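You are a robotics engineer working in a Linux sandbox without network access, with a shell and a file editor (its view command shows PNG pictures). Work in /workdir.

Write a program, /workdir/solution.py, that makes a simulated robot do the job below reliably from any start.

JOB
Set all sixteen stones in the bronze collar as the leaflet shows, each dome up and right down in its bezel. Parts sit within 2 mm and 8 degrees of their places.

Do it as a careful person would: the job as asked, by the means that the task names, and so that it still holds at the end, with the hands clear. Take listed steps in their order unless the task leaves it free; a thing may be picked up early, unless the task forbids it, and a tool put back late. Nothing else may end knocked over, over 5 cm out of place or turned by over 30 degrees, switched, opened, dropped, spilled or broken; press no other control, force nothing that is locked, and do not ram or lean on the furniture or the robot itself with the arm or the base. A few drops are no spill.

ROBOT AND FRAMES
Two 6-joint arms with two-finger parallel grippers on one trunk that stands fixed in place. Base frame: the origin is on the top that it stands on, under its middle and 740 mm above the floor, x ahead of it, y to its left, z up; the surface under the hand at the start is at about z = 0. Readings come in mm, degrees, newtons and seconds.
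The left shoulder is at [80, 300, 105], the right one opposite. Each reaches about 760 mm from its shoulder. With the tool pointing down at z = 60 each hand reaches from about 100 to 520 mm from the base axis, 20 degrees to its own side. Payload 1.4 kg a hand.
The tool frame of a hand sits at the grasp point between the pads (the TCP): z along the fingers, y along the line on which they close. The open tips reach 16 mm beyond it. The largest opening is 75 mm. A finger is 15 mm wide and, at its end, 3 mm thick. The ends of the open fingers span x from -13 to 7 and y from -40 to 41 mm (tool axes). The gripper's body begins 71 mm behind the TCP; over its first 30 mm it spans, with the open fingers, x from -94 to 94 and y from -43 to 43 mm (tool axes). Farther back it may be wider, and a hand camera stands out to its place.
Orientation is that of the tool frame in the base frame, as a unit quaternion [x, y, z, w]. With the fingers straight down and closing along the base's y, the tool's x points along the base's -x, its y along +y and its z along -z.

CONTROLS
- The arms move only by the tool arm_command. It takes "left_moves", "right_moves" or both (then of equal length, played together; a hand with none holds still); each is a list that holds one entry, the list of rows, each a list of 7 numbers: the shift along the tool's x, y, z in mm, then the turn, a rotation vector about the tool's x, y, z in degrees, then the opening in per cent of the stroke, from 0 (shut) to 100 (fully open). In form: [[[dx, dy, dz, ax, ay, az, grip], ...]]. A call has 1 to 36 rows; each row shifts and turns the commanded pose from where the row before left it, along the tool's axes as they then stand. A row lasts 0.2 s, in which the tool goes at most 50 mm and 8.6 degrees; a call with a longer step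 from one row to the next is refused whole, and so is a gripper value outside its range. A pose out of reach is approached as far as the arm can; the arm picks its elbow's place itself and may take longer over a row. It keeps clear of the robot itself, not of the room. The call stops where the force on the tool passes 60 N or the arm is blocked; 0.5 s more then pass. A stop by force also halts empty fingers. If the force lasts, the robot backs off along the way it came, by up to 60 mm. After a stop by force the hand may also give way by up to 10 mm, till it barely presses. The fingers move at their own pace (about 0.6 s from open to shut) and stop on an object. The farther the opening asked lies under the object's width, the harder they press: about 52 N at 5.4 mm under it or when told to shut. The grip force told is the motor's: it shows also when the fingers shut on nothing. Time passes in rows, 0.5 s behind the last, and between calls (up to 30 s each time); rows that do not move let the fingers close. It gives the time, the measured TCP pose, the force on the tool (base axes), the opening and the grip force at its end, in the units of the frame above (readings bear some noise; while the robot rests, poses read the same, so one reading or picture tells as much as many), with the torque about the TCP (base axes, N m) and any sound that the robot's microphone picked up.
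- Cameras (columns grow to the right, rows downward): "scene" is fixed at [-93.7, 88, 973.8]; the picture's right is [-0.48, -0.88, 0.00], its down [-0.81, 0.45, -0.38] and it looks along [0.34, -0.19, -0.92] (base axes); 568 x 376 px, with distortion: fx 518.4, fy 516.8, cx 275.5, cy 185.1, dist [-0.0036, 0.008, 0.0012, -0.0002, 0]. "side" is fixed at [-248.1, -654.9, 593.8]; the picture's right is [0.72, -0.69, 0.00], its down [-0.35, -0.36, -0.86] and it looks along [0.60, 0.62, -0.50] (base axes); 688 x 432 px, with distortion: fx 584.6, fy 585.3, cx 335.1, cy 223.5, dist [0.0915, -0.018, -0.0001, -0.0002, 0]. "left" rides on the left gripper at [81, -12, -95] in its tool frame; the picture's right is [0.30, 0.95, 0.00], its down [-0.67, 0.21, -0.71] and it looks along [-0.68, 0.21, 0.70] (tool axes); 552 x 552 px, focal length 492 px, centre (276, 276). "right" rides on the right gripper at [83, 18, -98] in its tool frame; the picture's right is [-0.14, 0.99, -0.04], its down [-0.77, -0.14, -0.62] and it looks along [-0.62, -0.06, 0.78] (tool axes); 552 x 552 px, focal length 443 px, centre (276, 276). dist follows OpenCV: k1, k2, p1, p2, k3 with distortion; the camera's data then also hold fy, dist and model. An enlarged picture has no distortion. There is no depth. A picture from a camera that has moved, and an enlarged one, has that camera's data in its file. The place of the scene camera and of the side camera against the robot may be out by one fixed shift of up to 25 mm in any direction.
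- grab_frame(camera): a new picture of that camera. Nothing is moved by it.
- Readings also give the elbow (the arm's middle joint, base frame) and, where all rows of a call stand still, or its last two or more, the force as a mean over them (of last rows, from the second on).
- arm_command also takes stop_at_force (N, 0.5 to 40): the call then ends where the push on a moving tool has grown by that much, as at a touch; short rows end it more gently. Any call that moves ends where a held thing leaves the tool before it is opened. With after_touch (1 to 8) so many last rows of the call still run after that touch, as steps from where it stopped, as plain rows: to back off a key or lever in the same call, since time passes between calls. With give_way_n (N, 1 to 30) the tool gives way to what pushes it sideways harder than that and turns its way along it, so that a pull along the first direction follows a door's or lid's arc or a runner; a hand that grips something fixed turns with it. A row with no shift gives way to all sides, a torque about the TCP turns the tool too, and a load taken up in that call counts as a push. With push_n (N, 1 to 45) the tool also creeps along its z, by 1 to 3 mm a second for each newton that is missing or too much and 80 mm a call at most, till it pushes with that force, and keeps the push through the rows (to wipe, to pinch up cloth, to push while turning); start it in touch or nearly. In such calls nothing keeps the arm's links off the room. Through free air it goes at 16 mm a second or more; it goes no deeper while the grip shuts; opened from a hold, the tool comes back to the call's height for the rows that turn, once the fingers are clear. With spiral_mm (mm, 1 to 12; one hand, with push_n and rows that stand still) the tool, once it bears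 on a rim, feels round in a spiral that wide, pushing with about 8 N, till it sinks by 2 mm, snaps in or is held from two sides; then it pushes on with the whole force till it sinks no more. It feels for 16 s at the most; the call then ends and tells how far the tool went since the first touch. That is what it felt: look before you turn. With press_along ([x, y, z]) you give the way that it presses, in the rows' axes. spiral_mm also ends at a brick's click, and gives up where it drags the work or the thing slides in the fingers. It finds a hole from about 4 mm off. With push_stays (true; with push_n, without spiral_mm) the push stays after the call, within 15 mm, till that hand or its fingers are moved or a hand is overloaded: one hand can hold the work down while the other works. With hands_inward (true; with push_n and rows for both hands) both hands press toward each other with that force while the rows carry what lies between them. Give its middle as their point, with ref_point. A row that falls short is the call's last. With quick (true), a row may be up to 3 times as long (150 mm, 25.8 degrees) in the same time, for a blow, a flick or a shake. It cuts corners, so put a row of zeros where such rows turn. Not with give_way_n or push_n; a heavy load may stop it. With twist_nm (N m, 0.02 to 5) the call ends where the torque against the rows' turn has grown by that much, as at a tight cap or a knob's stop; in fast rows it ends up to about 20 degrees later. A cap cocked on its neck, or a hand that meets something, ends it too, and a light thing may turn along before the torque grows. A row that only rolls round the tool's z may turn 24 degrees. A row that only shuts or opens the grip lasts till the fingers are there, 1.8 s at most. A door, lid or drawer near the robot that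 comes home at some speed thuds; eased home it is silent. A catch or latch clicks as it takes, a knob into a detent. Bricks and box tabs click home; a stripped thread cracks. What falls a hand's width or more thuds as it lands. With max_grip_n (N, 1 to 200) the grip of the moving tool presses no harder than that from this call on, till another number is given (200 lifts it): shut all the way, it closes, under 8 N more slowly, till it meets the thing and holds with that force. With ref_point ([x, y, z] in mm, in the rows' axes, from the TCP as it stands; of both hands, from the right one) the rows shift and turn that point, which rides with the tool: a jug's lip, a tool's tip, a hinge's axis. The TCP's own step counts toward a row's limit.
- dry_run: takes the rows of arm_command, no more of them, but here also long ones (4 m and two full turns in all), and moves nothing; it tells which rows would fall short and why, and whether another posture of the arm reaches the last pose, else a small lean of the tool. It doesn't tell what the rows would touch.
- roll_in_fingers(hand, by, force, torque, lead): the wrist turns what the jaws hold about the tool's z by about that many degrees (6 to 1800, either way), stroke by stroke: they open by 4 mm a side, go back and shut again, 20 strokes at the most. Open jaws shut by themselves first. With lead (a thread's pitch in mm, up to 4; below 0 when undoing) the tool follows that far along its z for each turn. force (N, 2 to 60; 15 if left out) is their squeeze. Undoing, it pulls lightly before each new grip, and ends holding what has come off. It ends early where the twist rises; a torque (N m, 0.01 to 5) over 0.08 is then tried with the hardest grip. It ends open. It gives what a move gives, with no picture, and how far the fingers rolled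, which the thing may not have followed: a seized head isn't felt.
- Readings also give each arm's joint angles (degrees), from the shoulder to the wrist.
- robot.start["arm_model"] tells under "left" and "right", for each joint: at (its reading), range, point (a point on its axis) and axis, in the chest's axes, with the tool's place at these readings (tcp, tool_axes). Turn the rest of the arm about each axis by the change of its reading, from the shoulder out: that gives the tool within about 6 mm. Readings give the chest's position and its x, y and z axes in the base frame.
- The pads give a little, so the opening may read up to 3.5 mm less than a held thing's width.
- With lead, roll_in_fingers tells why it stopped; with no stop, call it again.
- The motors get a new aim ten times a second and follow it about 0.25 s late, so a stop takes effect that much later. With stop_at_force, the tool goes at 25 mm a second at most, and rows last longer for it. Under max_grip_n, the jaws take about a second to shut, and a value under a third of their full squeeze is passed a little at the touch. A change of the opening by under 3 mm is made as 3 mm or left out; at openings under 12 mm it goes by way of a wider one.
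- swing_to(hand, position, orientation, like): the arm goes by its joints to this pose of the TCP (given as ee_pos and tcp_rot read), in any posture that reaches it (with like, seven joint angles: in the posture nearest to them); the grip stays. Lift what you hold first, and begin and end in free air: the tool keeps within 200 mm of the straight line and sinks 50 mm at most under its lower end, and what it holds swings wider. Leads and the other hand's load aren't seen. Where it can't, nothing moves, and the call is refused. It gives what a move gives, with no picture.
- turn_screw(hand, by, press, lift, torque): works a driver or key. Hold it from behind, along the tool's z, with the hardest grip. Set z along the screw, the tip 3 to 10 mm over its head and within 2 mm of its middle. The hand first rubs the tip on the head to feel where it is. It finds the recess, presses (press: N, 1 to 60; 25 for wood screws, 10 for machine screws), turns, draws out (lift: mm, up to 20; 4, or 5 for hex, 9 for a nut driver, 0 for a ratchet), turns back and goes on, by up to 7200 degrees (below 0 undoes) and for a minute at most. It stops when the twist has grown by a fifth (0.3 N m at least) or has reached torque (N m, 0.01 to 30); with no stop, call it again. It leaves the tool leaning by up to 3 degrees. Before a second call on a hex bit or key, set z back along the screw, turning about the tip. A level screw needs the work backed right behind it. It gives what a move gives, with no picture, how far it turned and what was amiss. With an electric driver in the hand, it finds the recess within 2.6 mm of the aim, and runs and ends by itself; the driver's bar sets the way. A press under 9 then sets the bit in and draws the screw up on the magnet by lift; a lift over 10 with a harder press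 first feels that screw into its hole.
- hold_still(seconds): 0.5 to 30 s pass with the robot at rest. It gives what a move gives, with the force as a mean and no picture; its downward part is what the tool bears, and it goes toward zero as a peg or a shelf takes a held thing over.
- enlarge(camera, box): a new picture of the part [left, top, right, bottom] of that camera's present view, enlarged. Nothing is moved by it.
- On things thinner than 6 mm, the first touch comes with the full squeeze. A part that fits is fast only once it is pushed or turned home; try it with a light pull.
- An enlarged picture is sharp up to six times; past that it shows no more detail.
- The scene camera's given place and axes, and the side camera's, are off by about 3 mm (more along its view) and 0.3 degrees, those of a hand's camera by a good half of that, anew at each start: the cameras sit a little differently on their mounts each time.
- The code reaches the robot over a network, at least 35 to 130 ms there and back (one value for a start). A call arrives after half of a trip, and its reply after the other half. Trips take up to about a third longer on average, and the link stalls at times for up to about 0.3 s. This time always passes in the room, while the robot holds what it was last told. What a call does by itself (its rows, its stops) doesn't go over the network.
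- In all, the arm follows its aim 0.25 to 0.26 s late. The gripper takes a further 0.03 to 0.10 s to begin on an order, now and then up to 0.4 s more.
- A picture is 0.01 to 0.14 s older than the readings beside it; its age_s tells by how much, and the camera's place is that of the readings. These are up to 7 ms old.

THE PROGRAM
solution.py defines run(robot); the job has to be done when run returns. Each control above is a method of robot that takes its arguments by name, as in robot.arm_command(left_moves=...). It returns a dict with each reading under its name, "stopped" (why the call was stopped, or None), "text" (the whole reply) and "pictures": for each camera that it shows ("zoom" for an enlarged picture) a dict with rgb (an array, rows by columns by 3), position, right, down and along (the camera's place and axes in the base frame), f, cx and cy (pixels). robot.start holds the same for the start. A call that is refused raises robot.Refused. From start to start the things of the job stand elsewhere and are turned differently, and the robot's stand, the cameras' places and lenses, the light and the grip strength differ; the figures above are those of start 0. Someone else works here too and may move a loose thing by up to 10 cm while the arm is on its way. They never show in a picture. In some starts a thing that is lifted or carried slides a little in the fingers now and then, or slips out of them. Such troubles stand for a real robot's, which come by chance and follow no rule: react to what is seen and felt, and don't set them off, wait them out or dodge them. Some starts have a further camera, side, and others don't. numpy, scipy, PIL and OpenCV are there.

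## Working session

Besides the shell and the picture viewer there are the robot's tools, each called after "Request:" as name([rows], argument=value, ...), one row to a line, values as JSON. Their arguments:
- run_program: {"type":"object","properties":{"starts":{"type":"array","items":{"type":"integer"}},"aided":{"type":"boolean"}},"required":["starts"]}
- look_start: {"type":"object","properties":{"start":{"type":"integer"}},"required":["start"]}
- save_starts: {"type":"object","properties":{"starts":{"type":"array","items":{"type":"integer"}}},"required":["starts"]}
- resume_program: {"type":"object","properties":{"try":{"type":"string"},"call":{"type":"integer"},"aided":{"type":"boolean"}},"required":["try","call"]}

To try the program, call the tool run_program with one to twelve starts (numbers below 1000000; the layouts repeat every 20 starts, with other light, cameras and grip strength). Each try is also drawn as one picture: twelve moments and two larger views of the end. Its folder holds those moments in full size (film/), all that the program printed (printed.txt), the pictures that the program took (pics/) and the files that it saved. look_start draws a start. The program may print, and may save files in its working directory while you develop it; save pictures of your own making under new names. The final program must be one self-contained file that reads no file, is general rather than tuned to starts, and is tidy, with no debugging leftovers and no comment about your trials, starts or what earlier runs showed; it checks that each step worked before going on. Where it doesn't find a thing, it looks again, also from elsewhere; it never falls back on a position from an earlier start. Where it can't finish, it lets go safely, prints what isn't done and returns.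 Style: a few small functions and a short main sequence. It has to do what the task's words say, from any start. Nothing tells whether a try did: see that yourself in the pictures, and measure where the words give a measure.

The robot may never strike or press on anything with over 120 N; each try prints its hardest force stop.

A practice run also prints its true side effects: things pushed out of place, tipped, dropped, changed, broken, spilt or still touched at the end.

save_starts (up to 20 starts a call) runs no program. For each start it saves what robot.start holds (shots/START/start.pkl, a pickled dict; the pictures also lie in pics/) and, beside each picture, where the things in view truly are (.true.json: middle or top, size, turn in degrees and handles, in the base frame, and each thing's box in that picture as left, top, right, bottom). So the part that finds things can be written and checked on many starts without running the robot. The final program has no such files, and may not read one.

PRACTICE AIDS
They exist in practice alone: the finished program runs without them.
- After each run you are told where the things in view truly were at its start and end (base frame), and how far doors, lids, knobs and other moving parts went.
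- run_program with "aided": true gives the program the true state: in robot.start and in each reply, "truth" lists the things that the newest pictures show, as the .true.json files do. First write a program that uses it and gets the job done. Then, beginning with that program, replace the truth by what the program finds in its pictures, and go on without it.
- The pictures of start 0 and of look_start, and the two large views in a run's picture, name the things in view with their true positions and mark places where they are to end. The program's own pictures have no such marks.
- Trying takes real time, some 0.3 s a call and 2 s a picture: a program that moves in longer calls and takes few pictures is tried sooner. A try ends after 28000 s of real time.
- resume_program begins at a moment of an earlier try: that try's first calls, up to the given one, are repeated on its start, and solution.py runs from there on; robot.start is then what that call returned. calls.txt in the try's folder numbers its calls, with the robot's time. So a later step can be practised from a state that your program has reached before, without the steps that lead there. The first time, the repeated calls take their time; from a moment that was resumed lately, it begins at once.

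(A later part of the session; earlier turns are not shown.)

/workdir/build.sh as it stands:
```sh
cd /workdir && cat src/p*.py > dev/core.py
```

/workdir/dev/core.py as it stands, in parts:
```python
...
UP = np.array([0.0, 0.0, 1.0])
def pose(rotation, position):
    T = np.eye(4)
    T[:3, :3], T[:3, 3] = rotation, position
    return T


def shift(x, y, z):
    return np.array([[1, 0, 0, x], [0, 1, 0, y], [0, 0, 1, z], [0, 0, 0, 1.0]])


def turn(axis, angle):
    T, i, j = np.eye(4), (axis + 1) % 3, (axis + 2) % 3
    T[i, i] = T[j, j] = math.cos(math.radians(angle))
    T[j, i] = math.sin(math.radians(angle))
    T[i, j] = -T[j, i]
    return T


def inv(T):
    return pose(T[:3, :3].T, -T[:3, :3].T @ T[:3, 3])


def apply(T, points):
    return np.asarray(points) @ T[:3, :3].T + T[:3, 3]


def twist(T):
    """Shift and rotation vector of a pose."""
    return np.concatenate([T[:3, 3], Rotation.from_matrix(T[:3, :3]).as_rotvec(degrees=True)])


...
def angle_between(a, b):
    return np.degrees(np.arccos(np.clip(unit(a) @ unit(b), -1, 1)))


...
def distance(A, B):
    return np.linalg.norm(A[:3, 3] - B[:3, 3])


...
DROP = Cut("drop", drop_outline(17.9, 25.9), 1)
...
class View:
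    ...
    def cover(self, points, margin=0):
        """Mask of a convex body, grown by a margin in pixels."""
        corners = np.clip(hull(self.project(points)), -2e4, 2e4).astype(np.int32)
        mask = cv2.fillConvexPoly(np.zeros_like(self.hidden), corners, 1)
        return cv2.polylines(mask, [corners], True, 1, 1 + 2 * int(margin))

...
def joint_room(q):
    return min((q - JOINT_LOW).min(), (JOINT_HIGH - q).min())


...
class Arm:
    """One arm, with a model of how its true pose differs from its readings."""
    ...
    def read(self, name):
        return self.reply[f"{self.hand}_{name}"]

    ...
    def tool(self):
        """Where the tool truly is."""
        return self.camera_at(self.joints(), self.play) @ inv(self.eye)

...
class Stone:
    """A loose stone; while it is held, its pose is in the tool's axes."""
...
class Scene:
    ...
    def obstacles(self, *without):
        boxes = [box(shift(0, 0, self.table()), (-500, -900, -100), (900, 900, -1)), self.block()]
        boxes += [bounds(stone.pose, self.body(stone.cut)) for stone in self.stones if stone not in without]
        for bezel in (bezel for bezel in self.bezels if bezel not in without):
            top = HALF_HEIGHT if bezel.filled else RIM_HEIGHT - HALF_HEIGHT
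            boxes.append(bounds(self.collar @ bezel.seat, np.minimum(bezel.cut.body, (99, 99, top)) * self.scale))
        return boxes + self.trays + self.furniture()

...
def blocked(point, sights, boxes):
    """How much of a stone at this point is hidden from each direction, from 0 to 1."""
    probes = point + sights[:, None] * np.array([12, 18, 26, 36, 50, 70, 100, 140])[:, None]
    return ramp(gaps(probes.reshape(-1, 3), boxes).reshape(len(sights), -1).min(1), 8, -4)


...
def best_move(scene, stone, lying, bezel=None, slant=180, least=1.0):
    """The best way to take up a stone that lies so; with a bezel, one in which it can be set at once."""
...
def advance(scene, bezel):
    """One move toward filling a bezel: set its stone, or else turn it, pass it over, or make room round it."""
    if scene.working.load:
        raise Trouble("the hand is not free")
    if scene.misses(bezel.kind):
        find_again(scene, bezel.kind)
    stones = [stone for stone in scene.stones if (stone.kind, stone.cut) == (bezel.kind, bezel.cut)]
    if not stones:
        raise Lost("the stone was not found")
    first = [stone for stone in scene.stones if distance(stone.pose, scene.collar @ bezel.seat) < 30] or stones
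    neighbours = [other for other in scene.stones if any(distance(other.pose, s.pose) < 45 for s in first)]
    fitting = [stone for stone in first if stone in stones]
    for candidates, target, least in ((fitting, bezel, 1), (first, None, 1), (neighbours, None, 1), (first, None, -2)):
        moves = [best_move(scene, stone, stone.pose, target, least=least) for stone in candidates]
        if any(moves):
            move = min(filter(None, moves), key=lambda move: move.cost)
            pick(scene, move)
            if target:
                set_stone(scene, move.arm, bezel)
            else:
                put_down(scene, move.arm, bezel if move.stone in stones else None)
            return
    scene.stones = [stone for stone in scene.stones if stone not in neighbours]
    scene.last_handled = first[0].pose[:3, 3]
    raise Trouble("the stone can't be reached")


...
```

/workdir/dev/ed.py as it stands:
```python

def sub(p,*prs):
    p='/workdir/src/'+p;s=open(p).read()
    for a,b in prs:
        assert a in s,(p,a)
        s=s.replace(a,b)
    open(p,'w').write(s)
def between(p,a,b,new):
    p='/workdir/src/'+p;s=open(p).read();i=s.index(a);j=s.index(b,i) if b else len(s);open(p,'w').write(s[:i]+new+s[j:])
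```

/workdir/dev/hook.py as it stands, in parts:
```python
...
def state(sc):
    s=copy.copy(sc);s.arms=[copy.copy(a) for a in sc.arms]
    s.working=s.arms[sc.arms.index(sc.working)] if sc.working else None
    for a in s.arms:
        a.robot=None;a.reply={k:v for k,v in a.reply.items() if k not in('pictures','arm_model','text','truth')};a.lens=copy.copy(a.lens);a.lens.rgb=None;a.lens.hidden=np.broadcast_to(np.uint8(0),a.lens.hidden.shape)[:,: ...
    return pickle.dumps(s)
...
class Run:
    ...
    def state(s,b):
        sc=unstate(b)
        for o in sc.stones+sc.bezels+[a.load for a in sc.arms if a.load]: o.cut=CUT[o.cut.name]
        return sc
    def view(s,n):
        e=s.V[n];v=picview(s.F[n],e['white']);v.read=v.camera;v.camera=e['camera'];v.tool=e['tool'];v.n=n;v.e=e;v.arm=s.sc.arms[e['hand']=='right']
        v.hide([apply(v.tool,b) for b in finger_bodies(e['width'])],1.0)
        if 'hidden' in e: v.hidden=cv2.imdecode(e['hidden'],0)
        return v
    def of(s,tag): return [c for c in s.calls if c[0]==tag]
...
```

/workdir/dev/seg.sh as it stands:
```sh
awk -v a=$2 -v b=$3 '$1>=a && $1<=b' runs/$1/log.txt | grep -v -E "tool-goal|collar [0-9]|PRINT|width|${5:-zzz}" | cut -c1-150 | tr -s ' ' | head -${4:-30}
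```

```bash
cd /workdir && cat src/p9a*.py; cat dev/hook.py; cat dev/sol_hook.py
```

```text
# ---------------------------------------------------------------- planning

HOVER = 22.0
PICK_GAP, RELEASE_GAP = 9.0, 5.0
TIP_MIDDLE, TIP_HALF = 1.0, 6.0


@dataclass(eq=False)
class Hold:
    """The tool's pose in a stone's axes; slant is its angle from the dome's axis."""
    tool: np.ndarray
    width: float
    slant: float
    cost: float
    can_set: bool


@dataclass
class Move:
    cost: float
    arm: Arm
    stone: Stone
    hold: Hold


@cache
def holds(cut, scale):
    """All the ways to hold a stone by its sides or faces; those from the dome's side cost least."""
    waist, found = shift(0, cut.waist * scale, 0), []
    points, normals = resample(cut.outline - (0, cut.waist), 360)
    for axes in [turn(Z, spin) for spin in range(0, 360, 15)] + [turn(X, 90), turn(X, -90)]:
        closing, by_sides = axes[:3, Y], axes[Z, Z] > 0.5
        width = 2 * np.abs(apply(inv(waist), cut.body * scale) @ closing).max()
        wedge = by_sides * max(angle_between(normals[np.argmax(unit(points) @ way)], way)
                               for way in (closing[:2], -closing[:2]))
        for pitch in range(-180, 180, 5) if wedge < 32 else ():
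            rotation = axes @ turn(Y, pitch)
            slant = tilt(rotation)
            shallow = min(1.5, 2 - TIP_HALF * math.sin(math.radians(slant))) if slant < 21 else 1.5
            for depth, can_set in ((shallow, wedge < 8 and slant < 21), (4.5, False)):
                tool = waist @ rotation @ DOWN @ shift(-TIP_MIDDLE, 0, depth - TIP)
                found.append(Hold(tool, width, slant, slant + 0.4 * wedge + 0.7 * width - depth, can_set))
    return found


def rough_holds(body, lying):
    """Holds from above that pay no heed to the faces, to get a stone out of a tight spot."""
    found = []
    for yaw in range(0, 360, 10):
        level = inv(lying) @ shift(*lying[:3, 3]) @ turn(Z, yaw)
        along = body @ level[:3, Y]
        near, far = (body[side > side.max() - 0.5].mean(0) for side in (-along, along))
        cost = 35 + tilt(lying) + 0.6 * angle_between(far - near, level[:3, Y]) + 0.7 * np.ptp(along)
        for pitch, depth in product((0, 15, -15, 30, -30), (5, 2.5)):
            tool = shift(*(near + far) / 2) @ level @ turn(Y, pitch) @ DOWN @ shift(-TIP_MIDDLE, 0, depth - TIP)
            found.append(Hold(tool, np.ptp(along), 180, cost + 0.3 * abs(pitch) - depth, False))
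    return found


def backed_off(tool, height):
    """The tool, raised in the plane of its pads."""
    return shift(*height * unit(UP - tool[Z, Y] * tool[:3, Y])) @ tool


def awkwardness(arm, tool, width, boxes, least=1.0):
    """How cramped it is to come down to this pose and leave again; infinite if it can't be done."""
    if tool[Z, Z] > -0.7 or abs(tool[Z, Y]) > 0.55 or joint_room(inverse(arm.side, tool)) < -6:
        return math.inf
    cost = 25 * abs(tool[Z, Y])
    cost += 12 * sum(distance(tool, old) < 40 and np.linalg.norm(twist(inv(old) @ tool)[3:]) < 25 for old in arm.mishaps)
    for height in (0, HOVER):
        q = arm.solve(backed_off(tool, height))
        if joint_room(q) < least or (room := clearance(arm, q, width, boxes)) < least:
            return math.inf
        cost += 2 * max(0, 4 - room) + 0.3 * max(0, 12 - joint_room(q)) + 0.01 * abs(q[5])
    return cost


def best_seat(scene, arm, bezel, grip, width, least=1.0, limit=math.inf):
    """Of the turns in which a stone fits its bezel, the handiest for this grip: its cost and the seat."""
    boxes = scene.obstacles(bezel, *(s for s in scene.stones if distance(s.pose, scene.collar @ bezel.seat) < 10))
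    seats = [bezel.seat @ turn(Z, spin) for spin in range(0, 360, max(30, 360 // bezel.cut.turns))]
    costs = [awkwardness(arm, scene.collar @ seat @ grip, width + RELEASE_GAP, boxes, least) for seat in seats]
    for cost, seat in sorted(zip(costs, seats), key=lambda option: option[0]):
        if cost < limit and arm.can_work_at(scene.collar @ seat @ grip, width + RELEASE_GAP):
            return cost, seat
    return math.inf, None


def best_move(scene, stone, lying, bezel=None, slant=180, least=1.0):
    """The best way to take up a stone that lies so; with a bezel, one in which it can be set at once."""
    boxes, best = scene.obstacles(stone), Move(math.inf, None, stone, None)
    rough = rough_holds(scene.body(stone.cut), lying) if slant == 180 and not bezel else []
    options = sorted(holds(stone.cut, scene.scale) + rough, key=lambda hold: hold.cost)
    for hold, arm in product(options, scene.nearest_arms(lying[:3, 3])):
        if hold.cost + 3 > best.cost:
            break
        if hold.slant <= slant and (hold.can_set or not bezel):
            cost = hold.cost + awkwardness(arm, lying @ hold.tool, hold.width + PICK_GAP, boxes, least)
            if bezel and cost < best.cost:
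                cost += best_seat(scene, arm, bezel, hold.tool, hold.width, limit=best.cost - cost)[0]
            if cost < best.cost - 0.5 and arm.can_work_at(lying @ hold.tool, hold.width + PICK_GAP):
                best = Move(cost, arm, stone, hold)
    return best if best.arm else None


def free_places(scene, near):
    """Level places with room for a stone, the nearest first."""
    places = scene.ground(grid(np.arange(150, 440, 10), np.arange(-340, 341, 10)))
    taken = [bounds(stone.pose, scene.body(stone.cut)) for stone in scene.stones] + scene.furniture()
    free = gaps(places + 5 * UP, taken) > 36
    for step in lifted(polar(27, np.arange(0, 360, 30))):
        free &= np.abs(scene.ground(places + step) - places)[:, Z] < 1
    outline = np.float32(apply(scene.collar, lifted(COLLAR * scene.scale))[:, :2])
    chosen = []
    for place in sorted(places[free], key=lambda place: math.dist(place, near)):
        if all(math.dist(place, other) > 38 for other in chosen) and cv2.pointPolygonTest(outline, place[:2], True) < -30:
            chosen.append(place)
    return chosen


def resting(body, rotation):
    """The pose in which a body, turned so, touches the ground under the origin."""
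    return pose(rotation[:3, :3], -(body @ rotation[Z, :3]).min() * UP)


def releases(body, held):
    """Poses from which a held stone settles on its foot, side or dome, each with the pose that it settles in."""
    options = []
    for pitch in range(-40, 41, 5):
        released = resting(body, turn(Y, pitch) @ DOWN @ held)
        lean = (tilt(released) + 45) % 90 - 45
        settled = resting(body, untwist(np.r_[0, 0, 0, lean * unit(np.cross(released[:3, Z], UP))]) @ released)
        outcome = tilt(settled) if abs(lean) < 29 else 200
        options.append((outcome + abs(lean) + released[Z, 3] + 0.1 * abs(pitch), released, settled))
    return [option[1:] for option in sorted(options, key=lambda option: option[0])]


def put_downs(scene, arm, near):
    """Ways to put the held stone down, the more upright the sooner: the tool's pose, and how the stone will lie."""
    boxes, places, held = scene.obstacles(), free_places(scene, near), arm.load.pose
    for (released, settled), place in product(releases(scene.body(arm.load.cut), held), places):
        facing = math.degrees(math.atan2(place[Y] - 300 * arm.side, place[X] - 60))
        for yaw in (0, 30, -30, 60, -60, 90, -90):
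            frame = shift(*place) @ turn(Z, facing + yaw)
            if awkwardness(arm, frame @ released @ inv(held), arm.read("width") + 12, boxes, 0.5) < 12:
                yield frame @ released @ inv(held), frame @ settled


def helps(scene, stone, lying, bezel):
    """Whether a stone that lies so can be set, or be turned further toward upright."""
    if tilt(lying) < 45:
        return best_move(scene, stone, lying, bezel, 11, 3.0) is not None
    return best_move(scene, stone, lying, slant=tilt(lying) - 33) is not None


"""logging harness"""
from ld import *
import core,os,traceback,resource,copy
CAP=3200;FAULT=[0,0];RNG=np.random.default_rng()
class Cap(BaseException): pass
class Proxy:
    def __init__(s,r,n=0): s.r=r;s.n=n;s.start=r.start;s.Refused=r.Refused;s.clock=r.start.get('clock',0);s.truth=r.start.get('truth')
    def __getattr__(s,k):
        f=getattr(s.r,k)
        def g(**kw):
            if s.n>CAP: raise Cap()
            a=G.get('sc') and G['sc'].working;key=a and a.hand+'_moves'
            if k=='arm_command' and a and a.load and len(kw[key][0])>8:
                if RNG.random()<FAULT[1]:
                    v=RNG.uniform(-1,1,3)*(3,3,10);P('!! INJECT slide',v);p=shift(*a.load.pose[:3,3]);a.load.pose=p@shift(v[0],0,v[1])@turn(Y,v[2])@inv(p)@a.load.pose
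                elif RNG.random()<FAULT[0]:
                    rows=kw[key][0];f(**{key:[rows[:RNG.integers(len(rows)//2,len(rows)+1)]]});f(**{key:[[[0]*6+[60]]]});x=f(**{key:[[[0]*7]*2]});s.n+=3
                    P('!! INJECT drop',nm(a.load),x[a.hand+'_ee_pos']);x['stopped']='the held thing left the tool';return x
            s.n+=1;x=f(**kw);s.clock=x.get('clock',s.clock)
            if x.get('truth') and k!='arm_command': s.truth=x['truth']
            t=x.get('text','')
            if k=='arm_command':
                if x['stopped']: P('!! STOP',x['stopped'])
                if 'out of reach' in t: P('!! REACH',t[t.index('out of reach')+45:].split('\n')[0])
                for l in t.split('\n'):
                    if 'sound' in l.lower() or 'thud' in l.lower(): P('!! SOUND',l[:150])
                for h in('left','right'):
                    if h+'_moves' in kw and np.linalg.norm(x[h+'_contact_force'])>22: P('!! FORCE',h,x[h+'_contact_force'])
            return x
        return g
G=dict(depth=0,views=[],ims={},calls=[])
def P(*a): print('%4d %4d %4d'%(G['px'].n,G['px'].clock,time.process_time()),' '*G['depth'],*a,file=G['out'])
def ps(T): return '(%.1f %.1f %.1f t%.0f h%.0f)'%(*T[:3,3],tilt(T),heading(T))
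def nm(o): return o.kind[:5]+'-'+o.cut.name[:4]
def img(k,im): G['ims'].setdefault(k,[]).append(cv2.imencode('.jpg',im,[1,92])[1])
def wrap(name,pre=None,post=None):
    f=getattr(core,name)
    def g(*a,**k):
        if pre: pre(*a,**k)
        G['depth']+=bool(pre)
        try: r=f(*a,**k)
        except Trouble as e:
            if not hasattr(e,'said'): P('!! TROUBLE',name,e);e.said=1
            raise
        except Exception:
            if name not in('advance','check_collar'): raise
            P('!! CRASH',traceback.format_exc());G['crashes']=G.get('crashes',0)+1
            if G['crashes']>6: raise
            raise Trouble('CRASH')
        finally: G['depth']-=bool(pre)
        if post: post(r,*a,**k)
        return r
    g.__name__=name;setattr(core,name,g)
def state(sc):
    s=copy.copy(sc);s.arms=[copy.copy(a) for a in sc.arms]
    s.working=s.arms[sc.arms.index(sc.working)] if sc.working else None
    for a in s.arms:
        a.robot=None;a.reply={k:v for k,v in a.reply.items() if k not in('pictures','arm_model','text','truth')};a.lens=copy.copy(a.lens);a.lens.rgb=None;a.lens.hidden=np.broadcast_to(np.uint8(0),a.lens.hidden.shape)[:,:0];a.shape=sc.arms[0].lens.hidden.shape
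    return pickle.dumps(s)
def unstate(b,px=None):
    s=pickle.loads(b)
    for a in s.arms: a.robot=px;a.lens.hidden=np.zeros(a.shape,np.uint8)
    return s
def install():
    look=Arm.look
    def lk(arm,*a):
        v=look(arm,*a);v.n=G['px'].n+1
        G['views'].append(dict(n=v.n,hand=arm.hand,camera=v.camera,tool=v.tool,white=arm.white,width=arm.read('width'),truth=G['px'].truth));return v
    Arm.look=lk
    def cp(tag,sc,*x): G['calls'].append((tag,G['px'].n,state(sc),x))
    wrap('calibrate',lambda sc:G.update(sc=sc),lambda r,sc:P('cal',round(sc.scale,3),ps(sc.collar),[(a.bracket-a.eye)[:3,3] for a in sc.arms],G['mis']))
    wrap('fit_calibration',None,lambda r,a,s,*x:G.update(mis=(len(s),round(float(r[2]),2))))
    wrap('read_leaflet',lambda sc:cp('leaf',sc),lambda r,sc:P('leaflet',[b.kind[:3] for b in sc.bezels[::2]],[a.white for a in sc.arms]))
    wrap('take_stock',lambda sc:cp('stock',sc),lambda r,sc:P('stock',len(sc.stones),'trays',len(sc.trays),'missing',[k for k in(*KINDS,HOWLITE) if sc.misses(k)]))
    wrap('find_again',lambda sc,k:P('find_again',k,sc.last_handled))
    def sg(r,sc,arm,kind,p,*a): G['last']=r;G.setdefault('S',[]).append(r);del G['S'][:-6];G['views'][-1].update(kind=kind,p=p,hidden=cv2.imencode('.png',r.view.hidden)[1])
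    wrap('sight',None,sg)
    def fc(r,sc,S,cut,p): G['fits'][cut]=max(r,key=lambda f:f.score)
    wrap('fit_cut',None,fc)
    def i0(sc,k,p): G.update(S=[],fits={},ns=len(sc.stones))
    def i1(r,sc,k,p):
        ok=len(sc.stones)>G['ns'];F=G['fits']
        G['calls'].append(('inspect',G['px'].n,None,(k,p,[s.view.n for s in G['S']],{c.name:(f.score,f.pose) for c,f in F.items()},ok)))
        if not F: P('inspect',k,p,'no fit',len(G['S']));return
        c=max(F,key=lambda c:F[c].score);f=F[c]
        P('inspect',k[:5],'OK' if ok else 'no',len(G['S']),c.name[:4],ps(f.pose),'h%.1f'%(f.pose[2,3]-sc.table()),'d%.0f'%math.dist(p,f.pose[:3,3]),[round(float(x.score),2) for x in F.values()])
        for s in (G['S']*3)[:3]: img('inspect',draw(s.view,sc.body(c),f.pose,130,22,'%d %.2f%s'%(s.view.n,f.score,'' if ok else ' NO')))
    wrap('inspect',i0,i1)
    def a0(sc,b): cp('advance',sc,sc.bezels.index(b));P('== advance',sc.bezels.index(b),nm(b))
    wrap('advance',a0)
    wrap('pick',lambda sc,m:P('pick',m.arm.hand,nm(m.stone),ps(m.stone.pose),'slant %.0f w %.0f cost %.0f/%.0f'%(m.hold.slant,m.hold.width,m.cost,m.hold.cost)),lambda r,sc,m:P(' width',m.arm.read('width')))
    def ss(f,sc,arm,st,ex,*a):
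        v=G['last'].view;e=st.pose if arm.load else inv(v.tool)@ex
        P('spot','held' if arm.load else 'lying','%.2f seen %.2f'%(f.score,f.seen),f.pose[:3,3].round(1),'d',(f.pose-e)[:3,3].round(1),twist(f.pose@inv(e))[3:].round(0))
        G['calls'].append(('spot',v.n,None,(st.kind,st.cut.name,e,f.pose,f.score,bool(arm.load))))
        img('spot',draw(v,sc.body(st.cut),v.tool@f.pose,160,20,'%d %.2f'%(v.n,f.score)))
    wrap('spot_stone',None,ss)
    wrap('put_down',lambda sc,arm,b=None:(cp('put',sc,sc.bezels.index(b) if b else None),P('put_down')),lambda r,sc,*a:P(' at',sc.last_handled))
    wrap('set_stone',lambda sc,arm,b:P('set'))
    wrap('let_go',lambda arm,*a:P('let_go',ps(arm.tool()@arm.load.pose) if arm.load else '','off',(arm.tool()-G['goal'])[:3,3] if a else '',arm.read('contact_force')))
    wrap('seating_pose',None,lambda r,sc,arm,c,seat:(G.update(goal=r),P('tool-goal',(arm.tool()-r)[:3,3],twist(inv(r)@arm.tool())[3:].round(1))))
    def tc(r,v,c,s,*a):
        if len(a)>1:
            p=v.tool[:3,3];P('collar',r[1],round(r[2],2),apply(r[0]@inv(c),p)-p,twist(inv(c)@r[0])[3:]);G['views'][-1].update(hidden=cv2.imencode('.png',v.hidden)[1]);G['calls'].append(('track',v.n,None,(c,s,r)))
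    wrap('track_collar',None,tc)
    wrap('relocate_collar',lambda sc:G.update(c0=sc.collar),lambda r,sc:P('collar stays') if sc.collar is G['c0'] else P('!! relocated',ps(G['c0']),ps(sc.collar)))
    wrap('refine',None,lambda r,*a,**k:G.update(R=G.get('R',[])[-1:]+[r]))
    def se(r,sc,arm,b,c):
        f=G['R'][-2];v=G['last'].view;P('seated' if r else '!! NOT SEATED' if f.seen>.3 else 'unseen',nm(b),'%.2f fl %.2f seen %.2f'%(f.score,G['R'][-1].score,f.seen),twist(inv(c@b.seat)@f.pose).round(1))
        G['calls'].append(('seated',v.n,None,(b.kind,b.cut.name,c@b.seat,f.score,r)))
        img('final' if G.get('fin') else 'spot',draw(v,sc.body(b.cut),f.pose,160,20,'%d S%d %.2f'%(v.n,r,f.score)))
    wrap('looks_seated',None,se)
    wrap('examine_bezel',lambda sc,b:P('examine_bezel',nm(b)),lambda r,sc,b:P('filled' if b.filled else '!! UNSET'))
    wrap('check_collar',lambda sc:(cp('check',sc),P('== check'),G.update(fin=1)),lambda r,sc:G.update(fin=0))
    wrap('recover',lambda sc:P('recover'))
def main(robot,resume=None,body=None):
    G['out']=open('log.txt','w',buffering=1);G['px']=px=Proxy(robot)
    if resume:
        tag,n,b,x=next(c for c in load('/workdir/runs/%s/log.pkl'%resume[0])['calls'] if c[1]==resume[1] and c[2]);px.n=n
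        sc=G['sc']=unstate(b,px);cuts={c.name:c for c in CUTS}
        for o in sc.stones+sc.bezels+[a.load for a in sc.arms if a.load]: o.cut=cuts[o.cut.name]
        Scene.__init__=lambda s,r:s.__dict__.update(sc.__dict__)
        G['mis']=0
        for k in ['make_room','calibrate','read_leaflet','take_stock'][:{'leaf':2,'stock':3}.get(tag,4)]: setattr(core,k,lambda sc:None)
    install();core.print=lambda t:P('PRINT',t) if ':' in t and not t.startswith('Not') else print(t)
    try: (body or core.run)(px)
    except Cap: P('!! CAP');print('CAP')
    except Exception: P('!! CRASH',traceback.format_exc());print('CRASH')
    if G.get('sc') and G['sc'].collar is not None: P('end filled',sum(b.filled for b in G['sc'].bezels))
    P('end mem',resource.getrusage(0).ru_maxrss//1024)
    pickle.dump(dict(views={v['n']:v for v in G['views']},calls=G['calls'],scene=state(G['sc']),truth0=robot.start.get('truth')),open('log.pkl','wb'))
    for k,ims in G['ims'].items():
        per={'inspect':72}.get(k,50)
        for i in range(0,len(ims),per): mont([cv2.imdecode(x,1) for x in ims[i:i+per]],12 if k=='inspect' else 10,'%s%d.jpg'%(k,i//per))
class Run:
    def __init__(s,name):
        s.dir='/workdir/runs/'+name;s.d=load(s.dir+'/log.pkl');s.V=s.d['views'];s.calls=s.d['calls'];s.sc=s.state(s.d['scene'])
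        s.F=dict(zip(sorted(s.V),sorted(glob.glob(s.dir+'/pics/*zoom.png'),key=lambda p:int(p.split('/')[-1][:-9]))[-len(s.V):]))
    def state(s,b):
        sc=unstate(b)
        for o in sc.stones+sc.bezels+[a.load for a in sc.arms if a.load]: o.cut=CUT[o.cut.name]
        return sc
    def view(s,n):
        e=s.V[n];v=picview(s.F[n],e['white']);v.read=v.camera;v.camera=e['camera'];v.tool=e['tool'];v.n=n;v.e=e;v.arm=s.sc.arms[e['hand']=='right']
        v.hide([apply(v.tool,b) for b in finger_bodies(e['width'])],1.0)
        if 'hidden' in e: v.hidden=cv2.imdecode(e['hidden'],0)
        return v
    def of(s,tag): return [c for c in s.calls if c[0]==tag]
CUT={c.name:c for c in CUTS}
import sys
sys.path.insert(0,'/workdir/dev')
import hook
def run(robot): hook.main(robot)
```

```bash
cd /workdir && sh dev/seg.sh 026_start63 1150 1450 90; ls runs/026_start63 | head -30
```

```text
1155 1544 142 seated lapis-larg 0.68 fl 0.55 seen 0.71 [-0.1 0.5 0.4 -0. 0.3 -0.5]
1155 1544 142 == advance 8 turqu-drop
1155 1544 142 pick right turqu-drop (288.9 -321.1 11.2 t0 h176) slant 0 w 19 cost 14/12
1162 1554 142 spot lying 0.97 seen 1.00 [-2. 0.4 37.6] d [0.3 0.5 0.1] [0. 0. 0.]
1170 1562 142 spot held 0.95 seen 0.51 [-4.2 -1. 14.9] d [-0.9 0.1 0.3] [-0. 0. -0.]
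1170 1562 142 set
1174 1562 142 !! INJECT drop turqu-drop [260.5, 16.3, 84.3]
1174 1562 142 !! TROUBLE set_stone a move ended early: the held thing left the tool
1174 1562 142 recover
1180 1575 142 collar stays
1180 1575 142 == advance 8 turqu-drop
1180 1575 142 find_again turquoise [268.38 -6.38 66.31]
1192 1591 145 inspect turqu OK 3 drop (283.7 -2.6 34.9 t89 h10) h40.8 d16 [0.88]
1192 1591 146 !! TROUBLE advance the stone can't be reached
1192 1591 146 recover
1197 1598 146 collar stays
1197 1598 146 == advance 8 turqu-drop
1197 1598 146 find_again turquoise [283.73 -2.65 34.86]
1209 1613 148 inspect turqu OK 3 drop (283.5 -2.8 35.3 t90 h10) h41.2 d2 [0.8]
1209 1613 149 !! TROUBLE advance the stone can't be reached
1209 1613 149 recover
1214 1621 149 collar stays
1214 1621 149 == advance 8 turqu-drop
1214 1621 149 find_again turquoise [283.51 -2.84 35.28]
1226 1636 152 inspect turqu OK 3 drop (283.3 -2.8 35.1 t90 h9) h41.0 d2 [0.78]
1226 1636 153 !! TROUBLE advance the stone can't be reached
1226 1636 153 recover
1231 1643 153 collar stays
1231 1643 153 == advance 8 turqu-drop
1231 1643 153 find_again turquoise [283.32 -2.76 35.07]
1243 1658 155 inspect turqu OK 3 drop (283.5 -3.0 34.9 t90 h9) h40.8 d2 [0.69]
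1243 1658 156 !! TROUBLE advance the stone can't be reached
1243 1658 156 recover
1248 1666 157 collar stays
1248 1666 157 == advance 8 turqu-drop
1248 1666 157 find_again turquoise [283.54 -3.04 34.85]
1260 1682 159 inspect turqu OK 3 drop (283.3 -2.8 35.0 t90 h9) h41.0 d2 [0.78]
1260 1682 160 !! TROUBLE advance the stone can't be reached
1260 1682 160 recover
1265 1689 161 collar stays
1265 1689 161 == advance 8 turqu-drop
1265 1689 161 find_again turquoise [283.35 -2.77 35.02]
1277 1704 163 inspect turqu OK 3 drop (283.6 -3.1 34.6 t90 h9) h40.6 d2 [0.68]
1277 1704 164 !! TROUBLE advance the stone can't be reached
1277 1704 164 recover
1282 1712 165 collar stays
1282 1712 165 examine_bezel turqu-drop
1287 1717 165 !! NOT SEATED turqu-drop 0.03 fl -0.05 seen 0.51 [-0. -0. 0. 0. -0. -0.]
1292 1723 165 !! NOT SEATED turqu-drop 0.05 fl -0.05 seen 0.54 [-0.1 -0. 0. -0. 0. -0.1]
1298 1733 165 !! NOT SEATED turqu-drop 0.06 fl -0.04 seen 0.61 [-0.3 0.2 -0. 0.1 0.2 0.4]
1302 1737 166 inspect turqu no 1 drop (265.6 16.0 25.3 t21 h-105) h31.3 d10 [0.18]
1302 1737 166 !! UNSET
1302 1737 166 == advance 8 turqu-drop
1302 1737 166 find_again turquoise [283.63 -3.13 34.62]
1314 1752 168 inspect turqu OK 3 drop (283.3 -2.9 35.1 t89 h10) h41.1 d2 [0.84]
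1314 1752 169 !! TROUBLE advance the stone can't be reached
1314 1752 169 recover
1319 1760 170 collar stays
1319 1760 170 == advance 8 turqu-drop
1319 1760 170 find_again turquoise [283.31 -2.88 35.11]
1331 1774 172 inspect turqu OK 3 drop (283.5 -2.8 35.0 t90 h9) h41.0 d2 [0.71]
1331 1774 173 !! TROUBLE advance the stone can't be reached
1331 1774 173 recover
1336 1782 174 collar stays
1336 1782 174 == advance 8 turqu-drop
1336 1782 174 find_again turquoise [283.54 -2.79 35. ]
1348 1798 176 inspect turqu OK 3 drop (283.4 -2.8 35.3 t90 h9) h41.2 d2 [0.81]
1348 1798 177 !! TROUBLE advance the stone can't be reached
1348 1798 177 recover
1353 1805 178 collar stays
1353 1805 178 == advance 8 turqu-drop
1353 1805 178 find_again turquoise [283.41 -2.81 35.26]
1365 1820 180 inspect turqu OK 3 drop (283.7 -2.9 34.5 t90 h8) h40.4 d2 [0.69]
1365 1820 181 !! TROUBLE advance the stone can't be reached
1365 1820 181 recover
1370 1828 181 collar stays
1370 1828 181 == advance 8 turqu-drop
1370 1828 181 find_again turquoise [283.66 -2.94 34.49]
1382 1844 184 inspect turqu OK 3 drop (283.5 -2.9 34.8 t90 h9) h40.8 d2 [0.78]
1382 1844 185 !! TROUBLE advance the stone can't be reached
1382 1844 185 recover
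1387 1851 185 collar stays
1387 1851 185 == advance 8 turqu-drop
1387 1851 185 find_again turquoise [283.46 -2.88 34.84]
1399 1866 187 inspect turqu OK 3 drop (283.5 -2.9 35.1 t89 h10) h41.0 d2 [0.74]
1399 1866 188 !! TROUBLE advance the stone can't be reached
1399 1866 188 recover
1404 1874 189 collar stays
1404 1874 189 == advance 8 turqu-drop
1404 1874 189 find_again turquoise [283.47 -2.91 35.08]
calls.txt
film
film.png
inspect0.jpg
inspect1.jpg
inspect2.jpg
inspect3.jpg
log.pkl
log.txt
pics
printed.txt
solution.py
spot0.jpg
spot1.jpg
```

```bash
cd /workdir && cat dev/show.py dev/t48.py; python - <<'E'
import sys
sys.path.insert(0,'dev')
from hook import *
R=Run('026_start63')
print([n for n in R.V if 1170<n<1215])
E
```

```text
from hook import *
ims=[]
size=int(sys.argv[1])
for a in sys.argv[2:]:
    if 'start' in a: r=Run(a);continue
    n=int(a)+1;v=r.view(n);im=bgr(v)
    for c in r.calls:
        if c[0]=='spot' and c[1]==n: poly(im,hull(v.project(apply(v.tool@c[3][3],r.sc.body(CUT[c[3][1]])))),(255,0,255))
        if c[0]=='seated' and c[1]==n: poly(im,hull(v.project(apply(c[3][2],r.sc.body(CUT[c[3][1]])))),(255,0,255))
        if c[0]=='inspect' and n in c[3][2] and c[3][3]:
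            k=max(c[3][3],key=lambda k:c[3][3][k][0]);poly(im,hull(v.project(apply(c[3][3][k][1],r.sc.body(CUT[k])))),(255,0,255))
    cv2.drawContours(im,cv2.findContours(v.hidden,1,2)[0],-1,(0,255,0),1)
    im=cv2.resize(im,(size,size),interpolation=cv2.INTER_AREA);cv2.putText(im,a,(3,14),0,.5,(0,255,255),1);ims.append(im)
mont(ims,min(len(ims),1600//size),'out/show.jpg')
from hook import *
def plan(sc,f='out/show.jpg',tools=()):
    k=1.5;im=np.full((int(620*k),int(1000*k),3),255,np.uint8);P=lambda p:np.stack([(500-np.asarray(p)[...,1])*k,(600-np.asarray(p)[...,0])*k],-1)
    for fr,h in sc.obstacles()[1:]: poly(im,hull(P(apply(inv(fr),grid(*[(-1,1)]*3)*h))),(120,120,120))
    for b in sc.bodies(): poly(im,hull(P(b)),(0,0,255))
    for s in sc.stones: poly(im,P(apply(s.pose,[(0,0,0),(0,0,18)])),(255,0,0));cv2.putText(im,nm(s),tuple(P(s.pose[:3,3]).astype(int)+15),0,.4,(0,0,0))
    cv2.imwrite(f,im)
if __name__=='__main__':
    r=Run(sys.argv[1]);c=[c for c in r.calls if c[1]==int(sys.argv[2]) and c[2]][0];sc=r.state(c[2]);plan(sc)
    for s in sc.stones[:6]: print(nm(s),ps(s.pose),s.pose[:3,:3].T.round(2).tolist())
[1171, 1181, 1185, 1189, 1193, 1198, 1202, 1206, 1210]
```

```bash
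cd /workdir && python dev/show.py 400 026_start63 1180 1184 1188 1192
```

```text
(no output)
```

View /workdir/out/show.jpg

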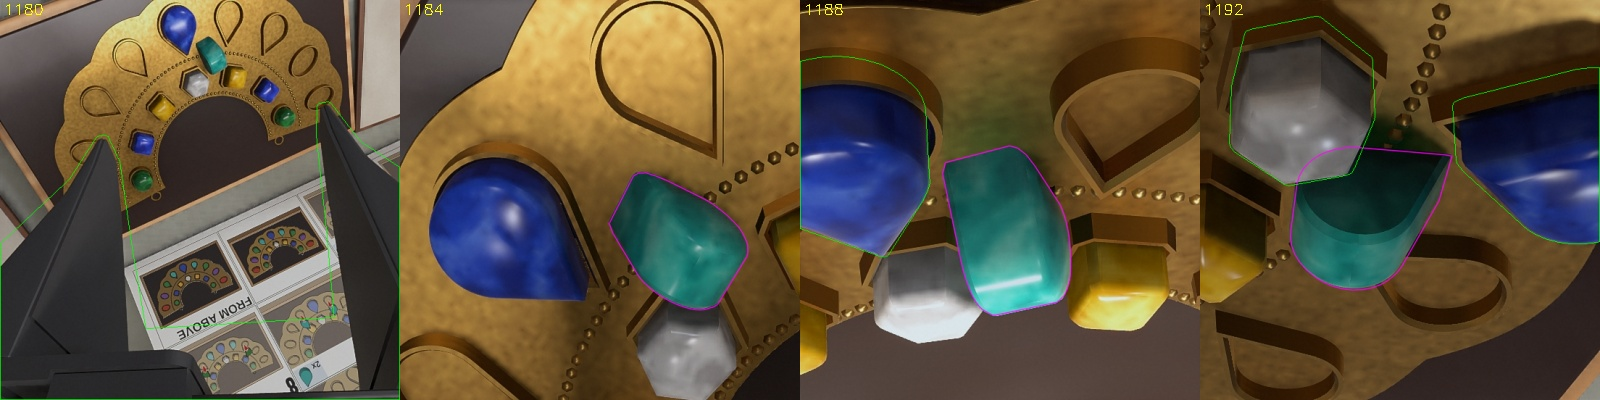

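```bash
cd /workdir && cat > dev/t50.py <<'E'
from hook import *
r=Run('026_start63')
c=[c for c in r.calls if c[1]==1180 and c[2]][0];sc=r.state(c[2])
i=[c for c in r.of('inspect') if c[1]==1192][0];T=i[3][3]['drop'][1]
st=Stone('turquoise',DROP,T);sc.stones.append(st)
Arm.can_work_at=lambda *a:True
for gap in (9,6,4):
  core.PICK_GAP=gap
  for least in (1,0,-1,-2,-3,-4,-5):
    m=best_move(sc,st,T,least=least)
    if m: print(gap,least,m.arm.hand,m.cost,m.hold.slant,m.hold.width,(T@m.hold.tool)[:3].round(2).tolist());break
E
python dev/t50.py; sh dev/seg.sh 026_start69 1800 1960 70
```

```text
9 -3 right 114.15739883381707 90.0 15.819523431589237 [[-0.73, -0.16, 0.66, 278.35], [-0.11, 0.99, 0.11, -3.62], [-0.67, 0.01, -0.74, 48.5]]
6 -3 right 110.90303229920768 90.0 15.819523431589237 [[-0.73, -0.16, 0.66, 280.34], [-0.11, 0.99, 0.11, -3.28], [-0.67, 0.01, -0.74, 46.29]]
4 -2 right 109.68922110877271 90.0 15.819523431589237 [[-0.73, -0.16, 0.66, 280.34], [-0.11, 0.99, 0.11, -3.28], [-0.67, 0.01, -0.74, 46.29]]
1800 2392 212 spot lying 0.88 seen 1.00 [-0.4 1.6 38.1] d [-0.5 -0.2 -0.3] [-0. -0. -0.]
1811 2404 212 spot held 0.83 seen 0.46 [-0.5 -0.1 16.1] d [-1.3 -0.1 -0.9] [ 0. 0. -3.]
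1811 2404 212 set
1815 2404 212 !! INJECT drop ameth-oval [293.5, -136.5, 86.5]
1815 2404 212 !! TROUBLE set_stone a move ended early: the held thing left the tool
1815 2404 212 recover
1821 2419 212 collar stays
1821 2419 212 == advance 13 ameth-oval
1821 2419 212 find_again amethyst [ 294.43 -133.39 70.66]
1833 2435 214 inspect ameth OK 3 oval (283.8 -143.1 35.8 t94 h53) h38.0 d15 [0.8]
1833 2435 215 pick right ameth-oval (283.8 -143.1 35.8 t94 h53) slant 90 w 14 cost 109/95
1838 2444 215 spot lying 0.83 seen 0.74 [17.2 0.5 28.4] d [ 0.4 -0.7 0.1] [-0. 0. 0.]
1843 2450 215 !! TROUBLE pick the fingers did not get round the stone
1843 2450 215 recover
1851 2460 215 !! relocated (345.9 -100.4 26.6 t0 h-96) (351.3 -96.3 26.6 t0 h-95)
1851 2460 215 examine_bezel ameth-oval
1856 2465 215 !! NOT SEATED ameth-oval 0.06 fl -0.05 seen 0.62 [-0.1 0. -0. 0. 0. 0.1]
1861 2472 216 !! NOT SEATED ameth-oval 0.03 fl -0.06 seen 0.60 [-0. -0. 0. 0. -0. -0.]
1867 2482 216 !! NOT SEATED ameth-oval 0.03 fl -0.05 seen 0.59 [-0. 0. 0. 0. 0. 0.]
1871 2486 216 inspect ameth no 1 oval (299.3 -177.7 23.4 t14 h-31) h25.7 d10 [0.17]
1871 2486 216 !! UNSET
1871 2486 216 == advance 13 ameth-oval
1871 2486 216 find_again amethyst [ 283.85 -143.09 35.77]
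1883 2501 218 inspect ameth OK 3 oval (290.1 -140.4 35.5 t93 h56) h37.7 d7 [0.86]
1883 2501 219 pick right ameth-oval (290.1 -140.4 35.5 t93 h56) slant 90 w 14 cost 121/95
1888 2510 219 spot lying 0.87 seen 0.72 [19.1 -0.5 29.2] d [ 0.2 -0.7 -0. ] [-0. -0. 0.]
1893 2516 219 !! TROUBLE pick the fingers did not get round the stone
1893 2516 219 recover
1901 2526 220 collar stays
1901 2526 220 == advance 13 ameth-oval
1901 2526 220 find_again amethyst [ 290.15 -140.4 35.54]
1913 2541 222 inspect ameth OK 3 oval (292.5 -139.0 35.2 t93 h58) h37.4 d4 [0.83]
1913 2541 223 !! TROUBLE advance the stone can't be reached
1913 2541 223 recover
1918 2550 224 collar stays
1918 2550 224 == advance 13 ameth-oval
1918 2550 224 find_again amethyst [ 292.54 -139.02 35.24]
1930 2565 226 inspect ameth OK 3 oval (292.5 -138.9 35.2 t93 h58) h37.4 d2 [0.8]
1930 2565 227 !! TROUBLE advance the stone can't be reached
1930 2565 227 recover
1935 2575 227 collar stays
1935 2575 227 == advance 13 ameth-oval
1935 2575 227 find_again amethyst [ 292.51 -138.9 35.18]
1947 2590 229 inspect ameth OK 3 oval (292.7 -138.9 35.2 t93 h58) h37.4 d3 [0.82]
1947 2590 231 !! TROUBLE advance the stone can't be reached
1947 2590 231 recover
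1952 2599 231 collar stays
1952 2599 231 == advance 13 ameth-oval
1952 2599 231 find_again amethyst [ 292.67 -138.89 35.23]
```

```bash
cd /workdir && grep -l CRASH runs/02*/log.txt; python - <<'E'
import sys
sys.path.insert(0,'dev')
from ed import *
sub('src/p9a_plan.py',("if joint_room(q) < least or (room","if joint_room(q) < max(least, -2) or (room"))
sub('src/p9b_handle.py',("""    for candidates, target, least in ((fitting, bezel, 1), (first, None, 1), (neighbours, None, 1), (first, None, -2)):
""","""    for candidates, target, least in ((fitting, bezel, 1), (first, None, 1), (neighbours, None, 1),
                                      (first, None, -2), (first, None, -5)):
"""))
E
sh build.sh; python -m pyflakes dev/core.py 2>&1 | head; python - <<'E'
import re,ast
src=open('/workdir/dev/core.py').read()
t=ast.parse(src)
names=set()
for n in ast.walk(t):
    if isinstance(n,(ast.FunctionDef,ast.ClassDef)): names.add(n.name)
    if isinstance(n,ast.alias): names.add(n.asname or n.name)
    if isinstance(n,ast.Name) and isinstance(n.ctx,ast.Store) and n.id.isupper(): names.add(n.id)
    if isinstance(n,ast.Attribute) and isinstance(n.ctx,ast.Store): names.add(n.attr)
print([n for n in names if len(re.findall(r'\b'+n+r'\b',src))<2])
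print(max(map(len,src.split('\n'))),sum(len(l)>120 for l in src.split('\n')))
E
```

```text
python3.13: No module named pyflakes
[]
123 8Traceback (most recent call last):
  File "<stdin>", line 4, in <module>
  File "/workdir/dev/ed.py", line 3, in sub
    p='/workdir/src/'+p;s=open(p).read()
                          ~~~~^^^
FileNotFoundError: [Errno 2] No such file or directory: '/workdir/src/src/p9a_plan.py'
```

```bash
cd /workdir && python - <<'E'
import sys
sys.path.insert(0,'dev')
from ed import *
sub('p9a_plan.py',("if joint_room(q) < least or (room","if joint_room(q) < max(least, -2) or (room"))
sub('p9b_handle.py',("""    for candidates, target, least in ((fitting, bezel, 1), (first, None, 1), (neighbours, None, 1), (first, None, -2)):
""","""    for candidates, target, least in ((fitting, bezel, 1), (first, None, 1), (neighbours, None, 1),
                                      (first, None, -2), (first, None, -5)):
"""))
E
sh build.sh; awk 'length>120{print FILENAME": "FNR": "$0}' src/*.py; cat runs/024_start41/printed.txt | head; ls runs/024_start41; head -c 600 runs/024_start41/calls.txt
```

```text
src/p6_stones.py: 97:         """Above 0 where the sharp rim of the flat foot shows inside the outline, below 0 where it should but doesn't."""
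src/p8_survey.py: 75:     peaks = np.argwhere((strength == ndimage.maximum_filter(strength, int(22 * size))) & (strength > 0.1) & (like > 0.5))
src/p8_survey.py: 96:         return np.abs(angle_between(sights, UP) - slant) + 0.7 * repeats + 60 * blocked(point, sights, scene.obstacles())
src/p9a_plan.py: 70:     cost += 12 * sum(distance(tool, old) < 40 and np.linalg.norm(twist(inv(old) @ tool)[3:]) < 25 for old in arm.mishaps)
src/p9a_plan.py: 117:         if all(math.dist(place, other) > 38 for other in chosen) and cv2.pointPolygonTest(outline, place[:2], True) < -30:
src/p9b_handle.py: 29:     guesses = [shift(*slide * across) @ turn(Y, pitch) for slide in (-4, -2.3, -1, 0, 1, 2.3, 4) for pitch in (-12, 0, 12)]
src/p9b_handle.py: 149:     whole, top = (sighting.view.cover(apply(seat, np.maximum(body, (-99, -99, z))), 2 * sighting.scale) for z in (-99, 1))
src/p9b_handle.py: 158:     scene.stones = [stone for stone in scene.stones if stone.kind != bezel.kind or math.dist(stone.pose[:3, 3], point) > 9]
All sixteen stones are set.
calls.txt
film
film.png
final0.jpg
inspect0.jpg
log.pkl
log.txt
pics
printed.txt
solution.py
spot0.jpg
spot1.jpg
1 2.2 s arm_command
2 4.4 s arm_command
3 4.5 s dry_run
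4 12.6 s arm_command
5 13.4 s arm_command
6 14.7 s hold_still
7 14.8 s enlarge
8 15.6 s dry_run
9 17.8 s arm_command
10 18.9 s hold_still
11 19.0 s enlarge
12 19.2 s dry_run
13 20.8 s arm_command
14 21.9 s hold_still
15 22.0 s enlarge
16 22.3 s dry_run
17 24.7 s arm_command
18 25.8 s hold_still
19 25.9 s enlarge
20 26.2 s dry_run
21 28.6 s arm_command
22 29.7 s hold_still
23 29.9 s enlarge
24 30.2 s dry_run
25 32.6 s arm_command
26 33.7 s hold_still
27 33.8 s enlarge
28 34.1 s dry_run
29 38.5 s arm_command
30 39.6 s hold_still
31 39.7 s e
```

View /workdir/runs/024_start41/film.png

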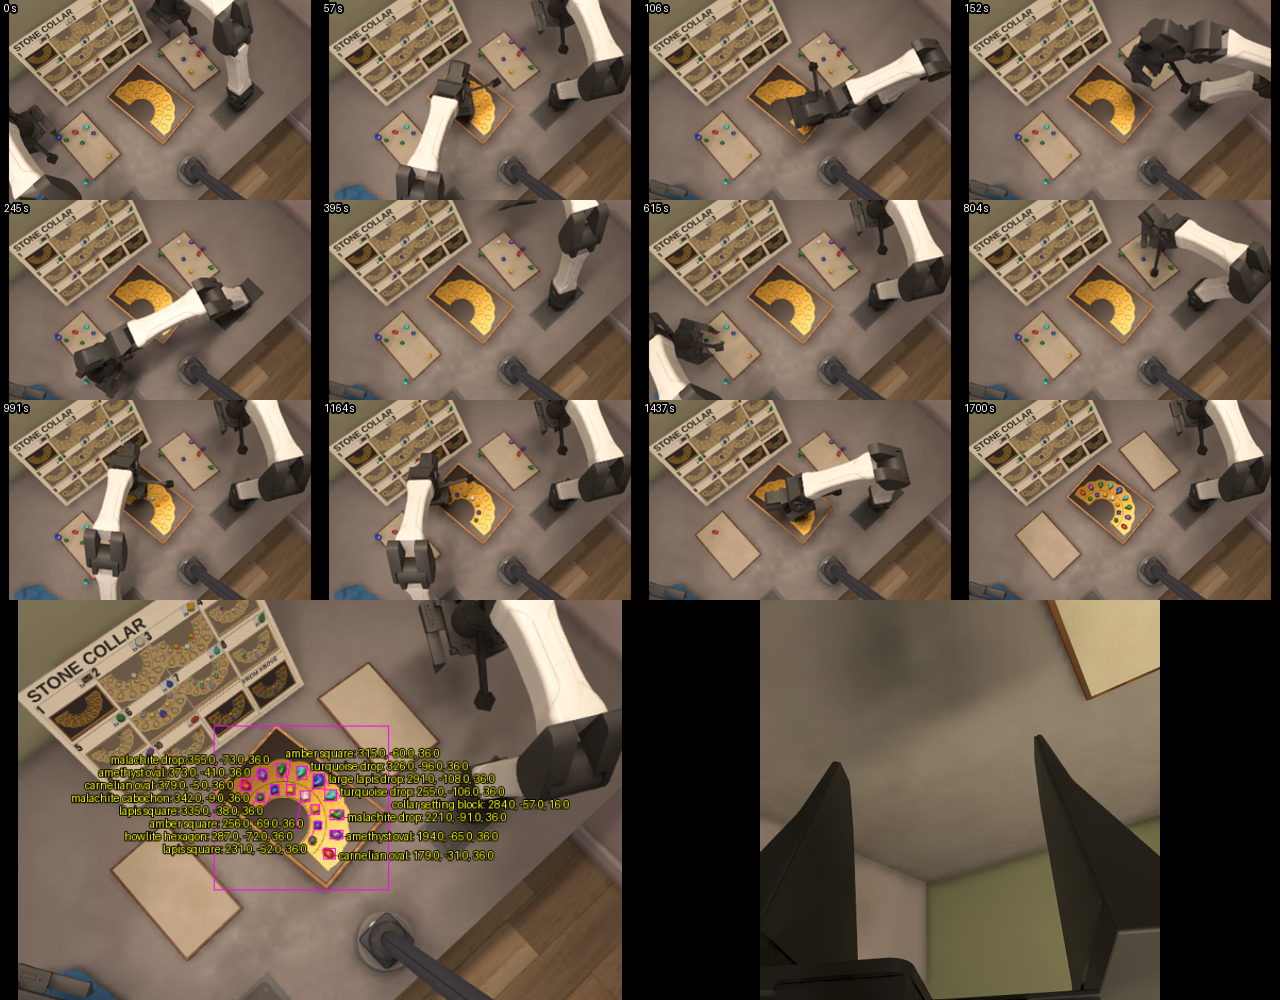

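```bash
cd /workdir && cp -r src bak/src4 && python - <<'E'
import sys
sys.path.insert(0,'dev')
from ed import *
sub('p6_stones.py',('"""Above 0 where the sharp rim of the flat foot shows inside the outline, below 0 where it should but doesn\'t."""','"""Above 0 where the rim of the flat foot shows inside the outline, below 0 where it should but doesn\'t."""'))
sub('p8_survey.py',("""    peaks = np.argwhere((strength == ndimage.maximum_filter(strength, int(22 * size))) & (strength > 0.1) & (like > 0.5))
    for row, column in peaks:
""","""    peaks = strength == ndimage.maximum_filter(strength, int(22 * size))
    for row, column in np.argwhere(peaks & (strength > 0.1) & (like > 0.5)):
"""),("""        return np.abs(angle_between(sights, UP) - slant) + 0.7 * repeats + 60 * blocked(point, sights, scene.obstacles())
""","""        hidden = blocked(point, sights, scene.obstacles())
        return np.abs(angle_between(sights, UP) - slant) + 0.7 * repeats + 60 * hidden
"""))
sub('p9a_plan.py',("""    cost = 25 * abs(tool[Z, Y])
    cost += 12 * sum(distance(tool, old) < 40 and np.linalg.norm(twist(inv(old) @ tool)[3:]) < 25 for old in arm.mishaps)
""","""    repeats = sum(distance(tool, old) < 40 and np.linalg.norm(twist(inv(old) @ tool)[3:]) < 25 for old in arm.mishaps)
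    cost = 25 * abs(tool[Z, Y]) + 12 * repeats
"""),("""        if all(math.dist(place, other) > 38 for other in chosen) and cv2.pointPolygonTest(outline, place[:2], True) < -30:
""","""        off_collar = cv2.pointPolygonTest(outline, place[:2], True) < -30
        if off_collar and all(math.dist(place, other) > 38 for other in chosen):
"""))
sub('p9b_handle.py',("""    guesses = [shift(*slide * across) @ turn(Y, pitch) for slide in (-4, -2.3, -1, 0, 1, 2.3, 4) for pitch in (-12, 0, 12)]
""","""    guesses = [shift(*slide * across) @ turn(Y, pitch)
               for slide in (-4, -2.3, -1, 0, 1, 2.3, 4) for pitch in (-12, 0, 12)]
"""),("""    whole, top = (sighting.view.cover(apply(seat, np.maximum(body, (-99, -99, z))), 2 * sighting.scale) for z in (-99, 1))
""","""    whole, top = (sighting.view.cover(apply(seat, part), 2 * sighting.scale)
                  for part in (body, np.maximum(body, (-np.inf, -np.inf, 1))))
"""),("""    scene.stones = [stone for stone in scene.stones if stone.kind != bezel.kind or math.dist(stone.pose[:3, 3], point) > 9]
""","""    scene.stones = [stone for stone in scene.stones
                    if stone.kind != bezel.kind or math.dist(stone.pose[:3, 3], point) > 9]
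"""))
E
sh build.sh; awk 'length>120' dev/core.py; cp dev/core.py solution.py; python -c "import solution"; wc solution.py; grep -n "first, None, -5" solution.py; df -h /workdir | tail -1
```

```text
 1760 10762 84286 solution.py
1678:                                      (first, None, -2), (first, None, -5)):
/dev/vda        252G  8.9G   73G  11% /
```

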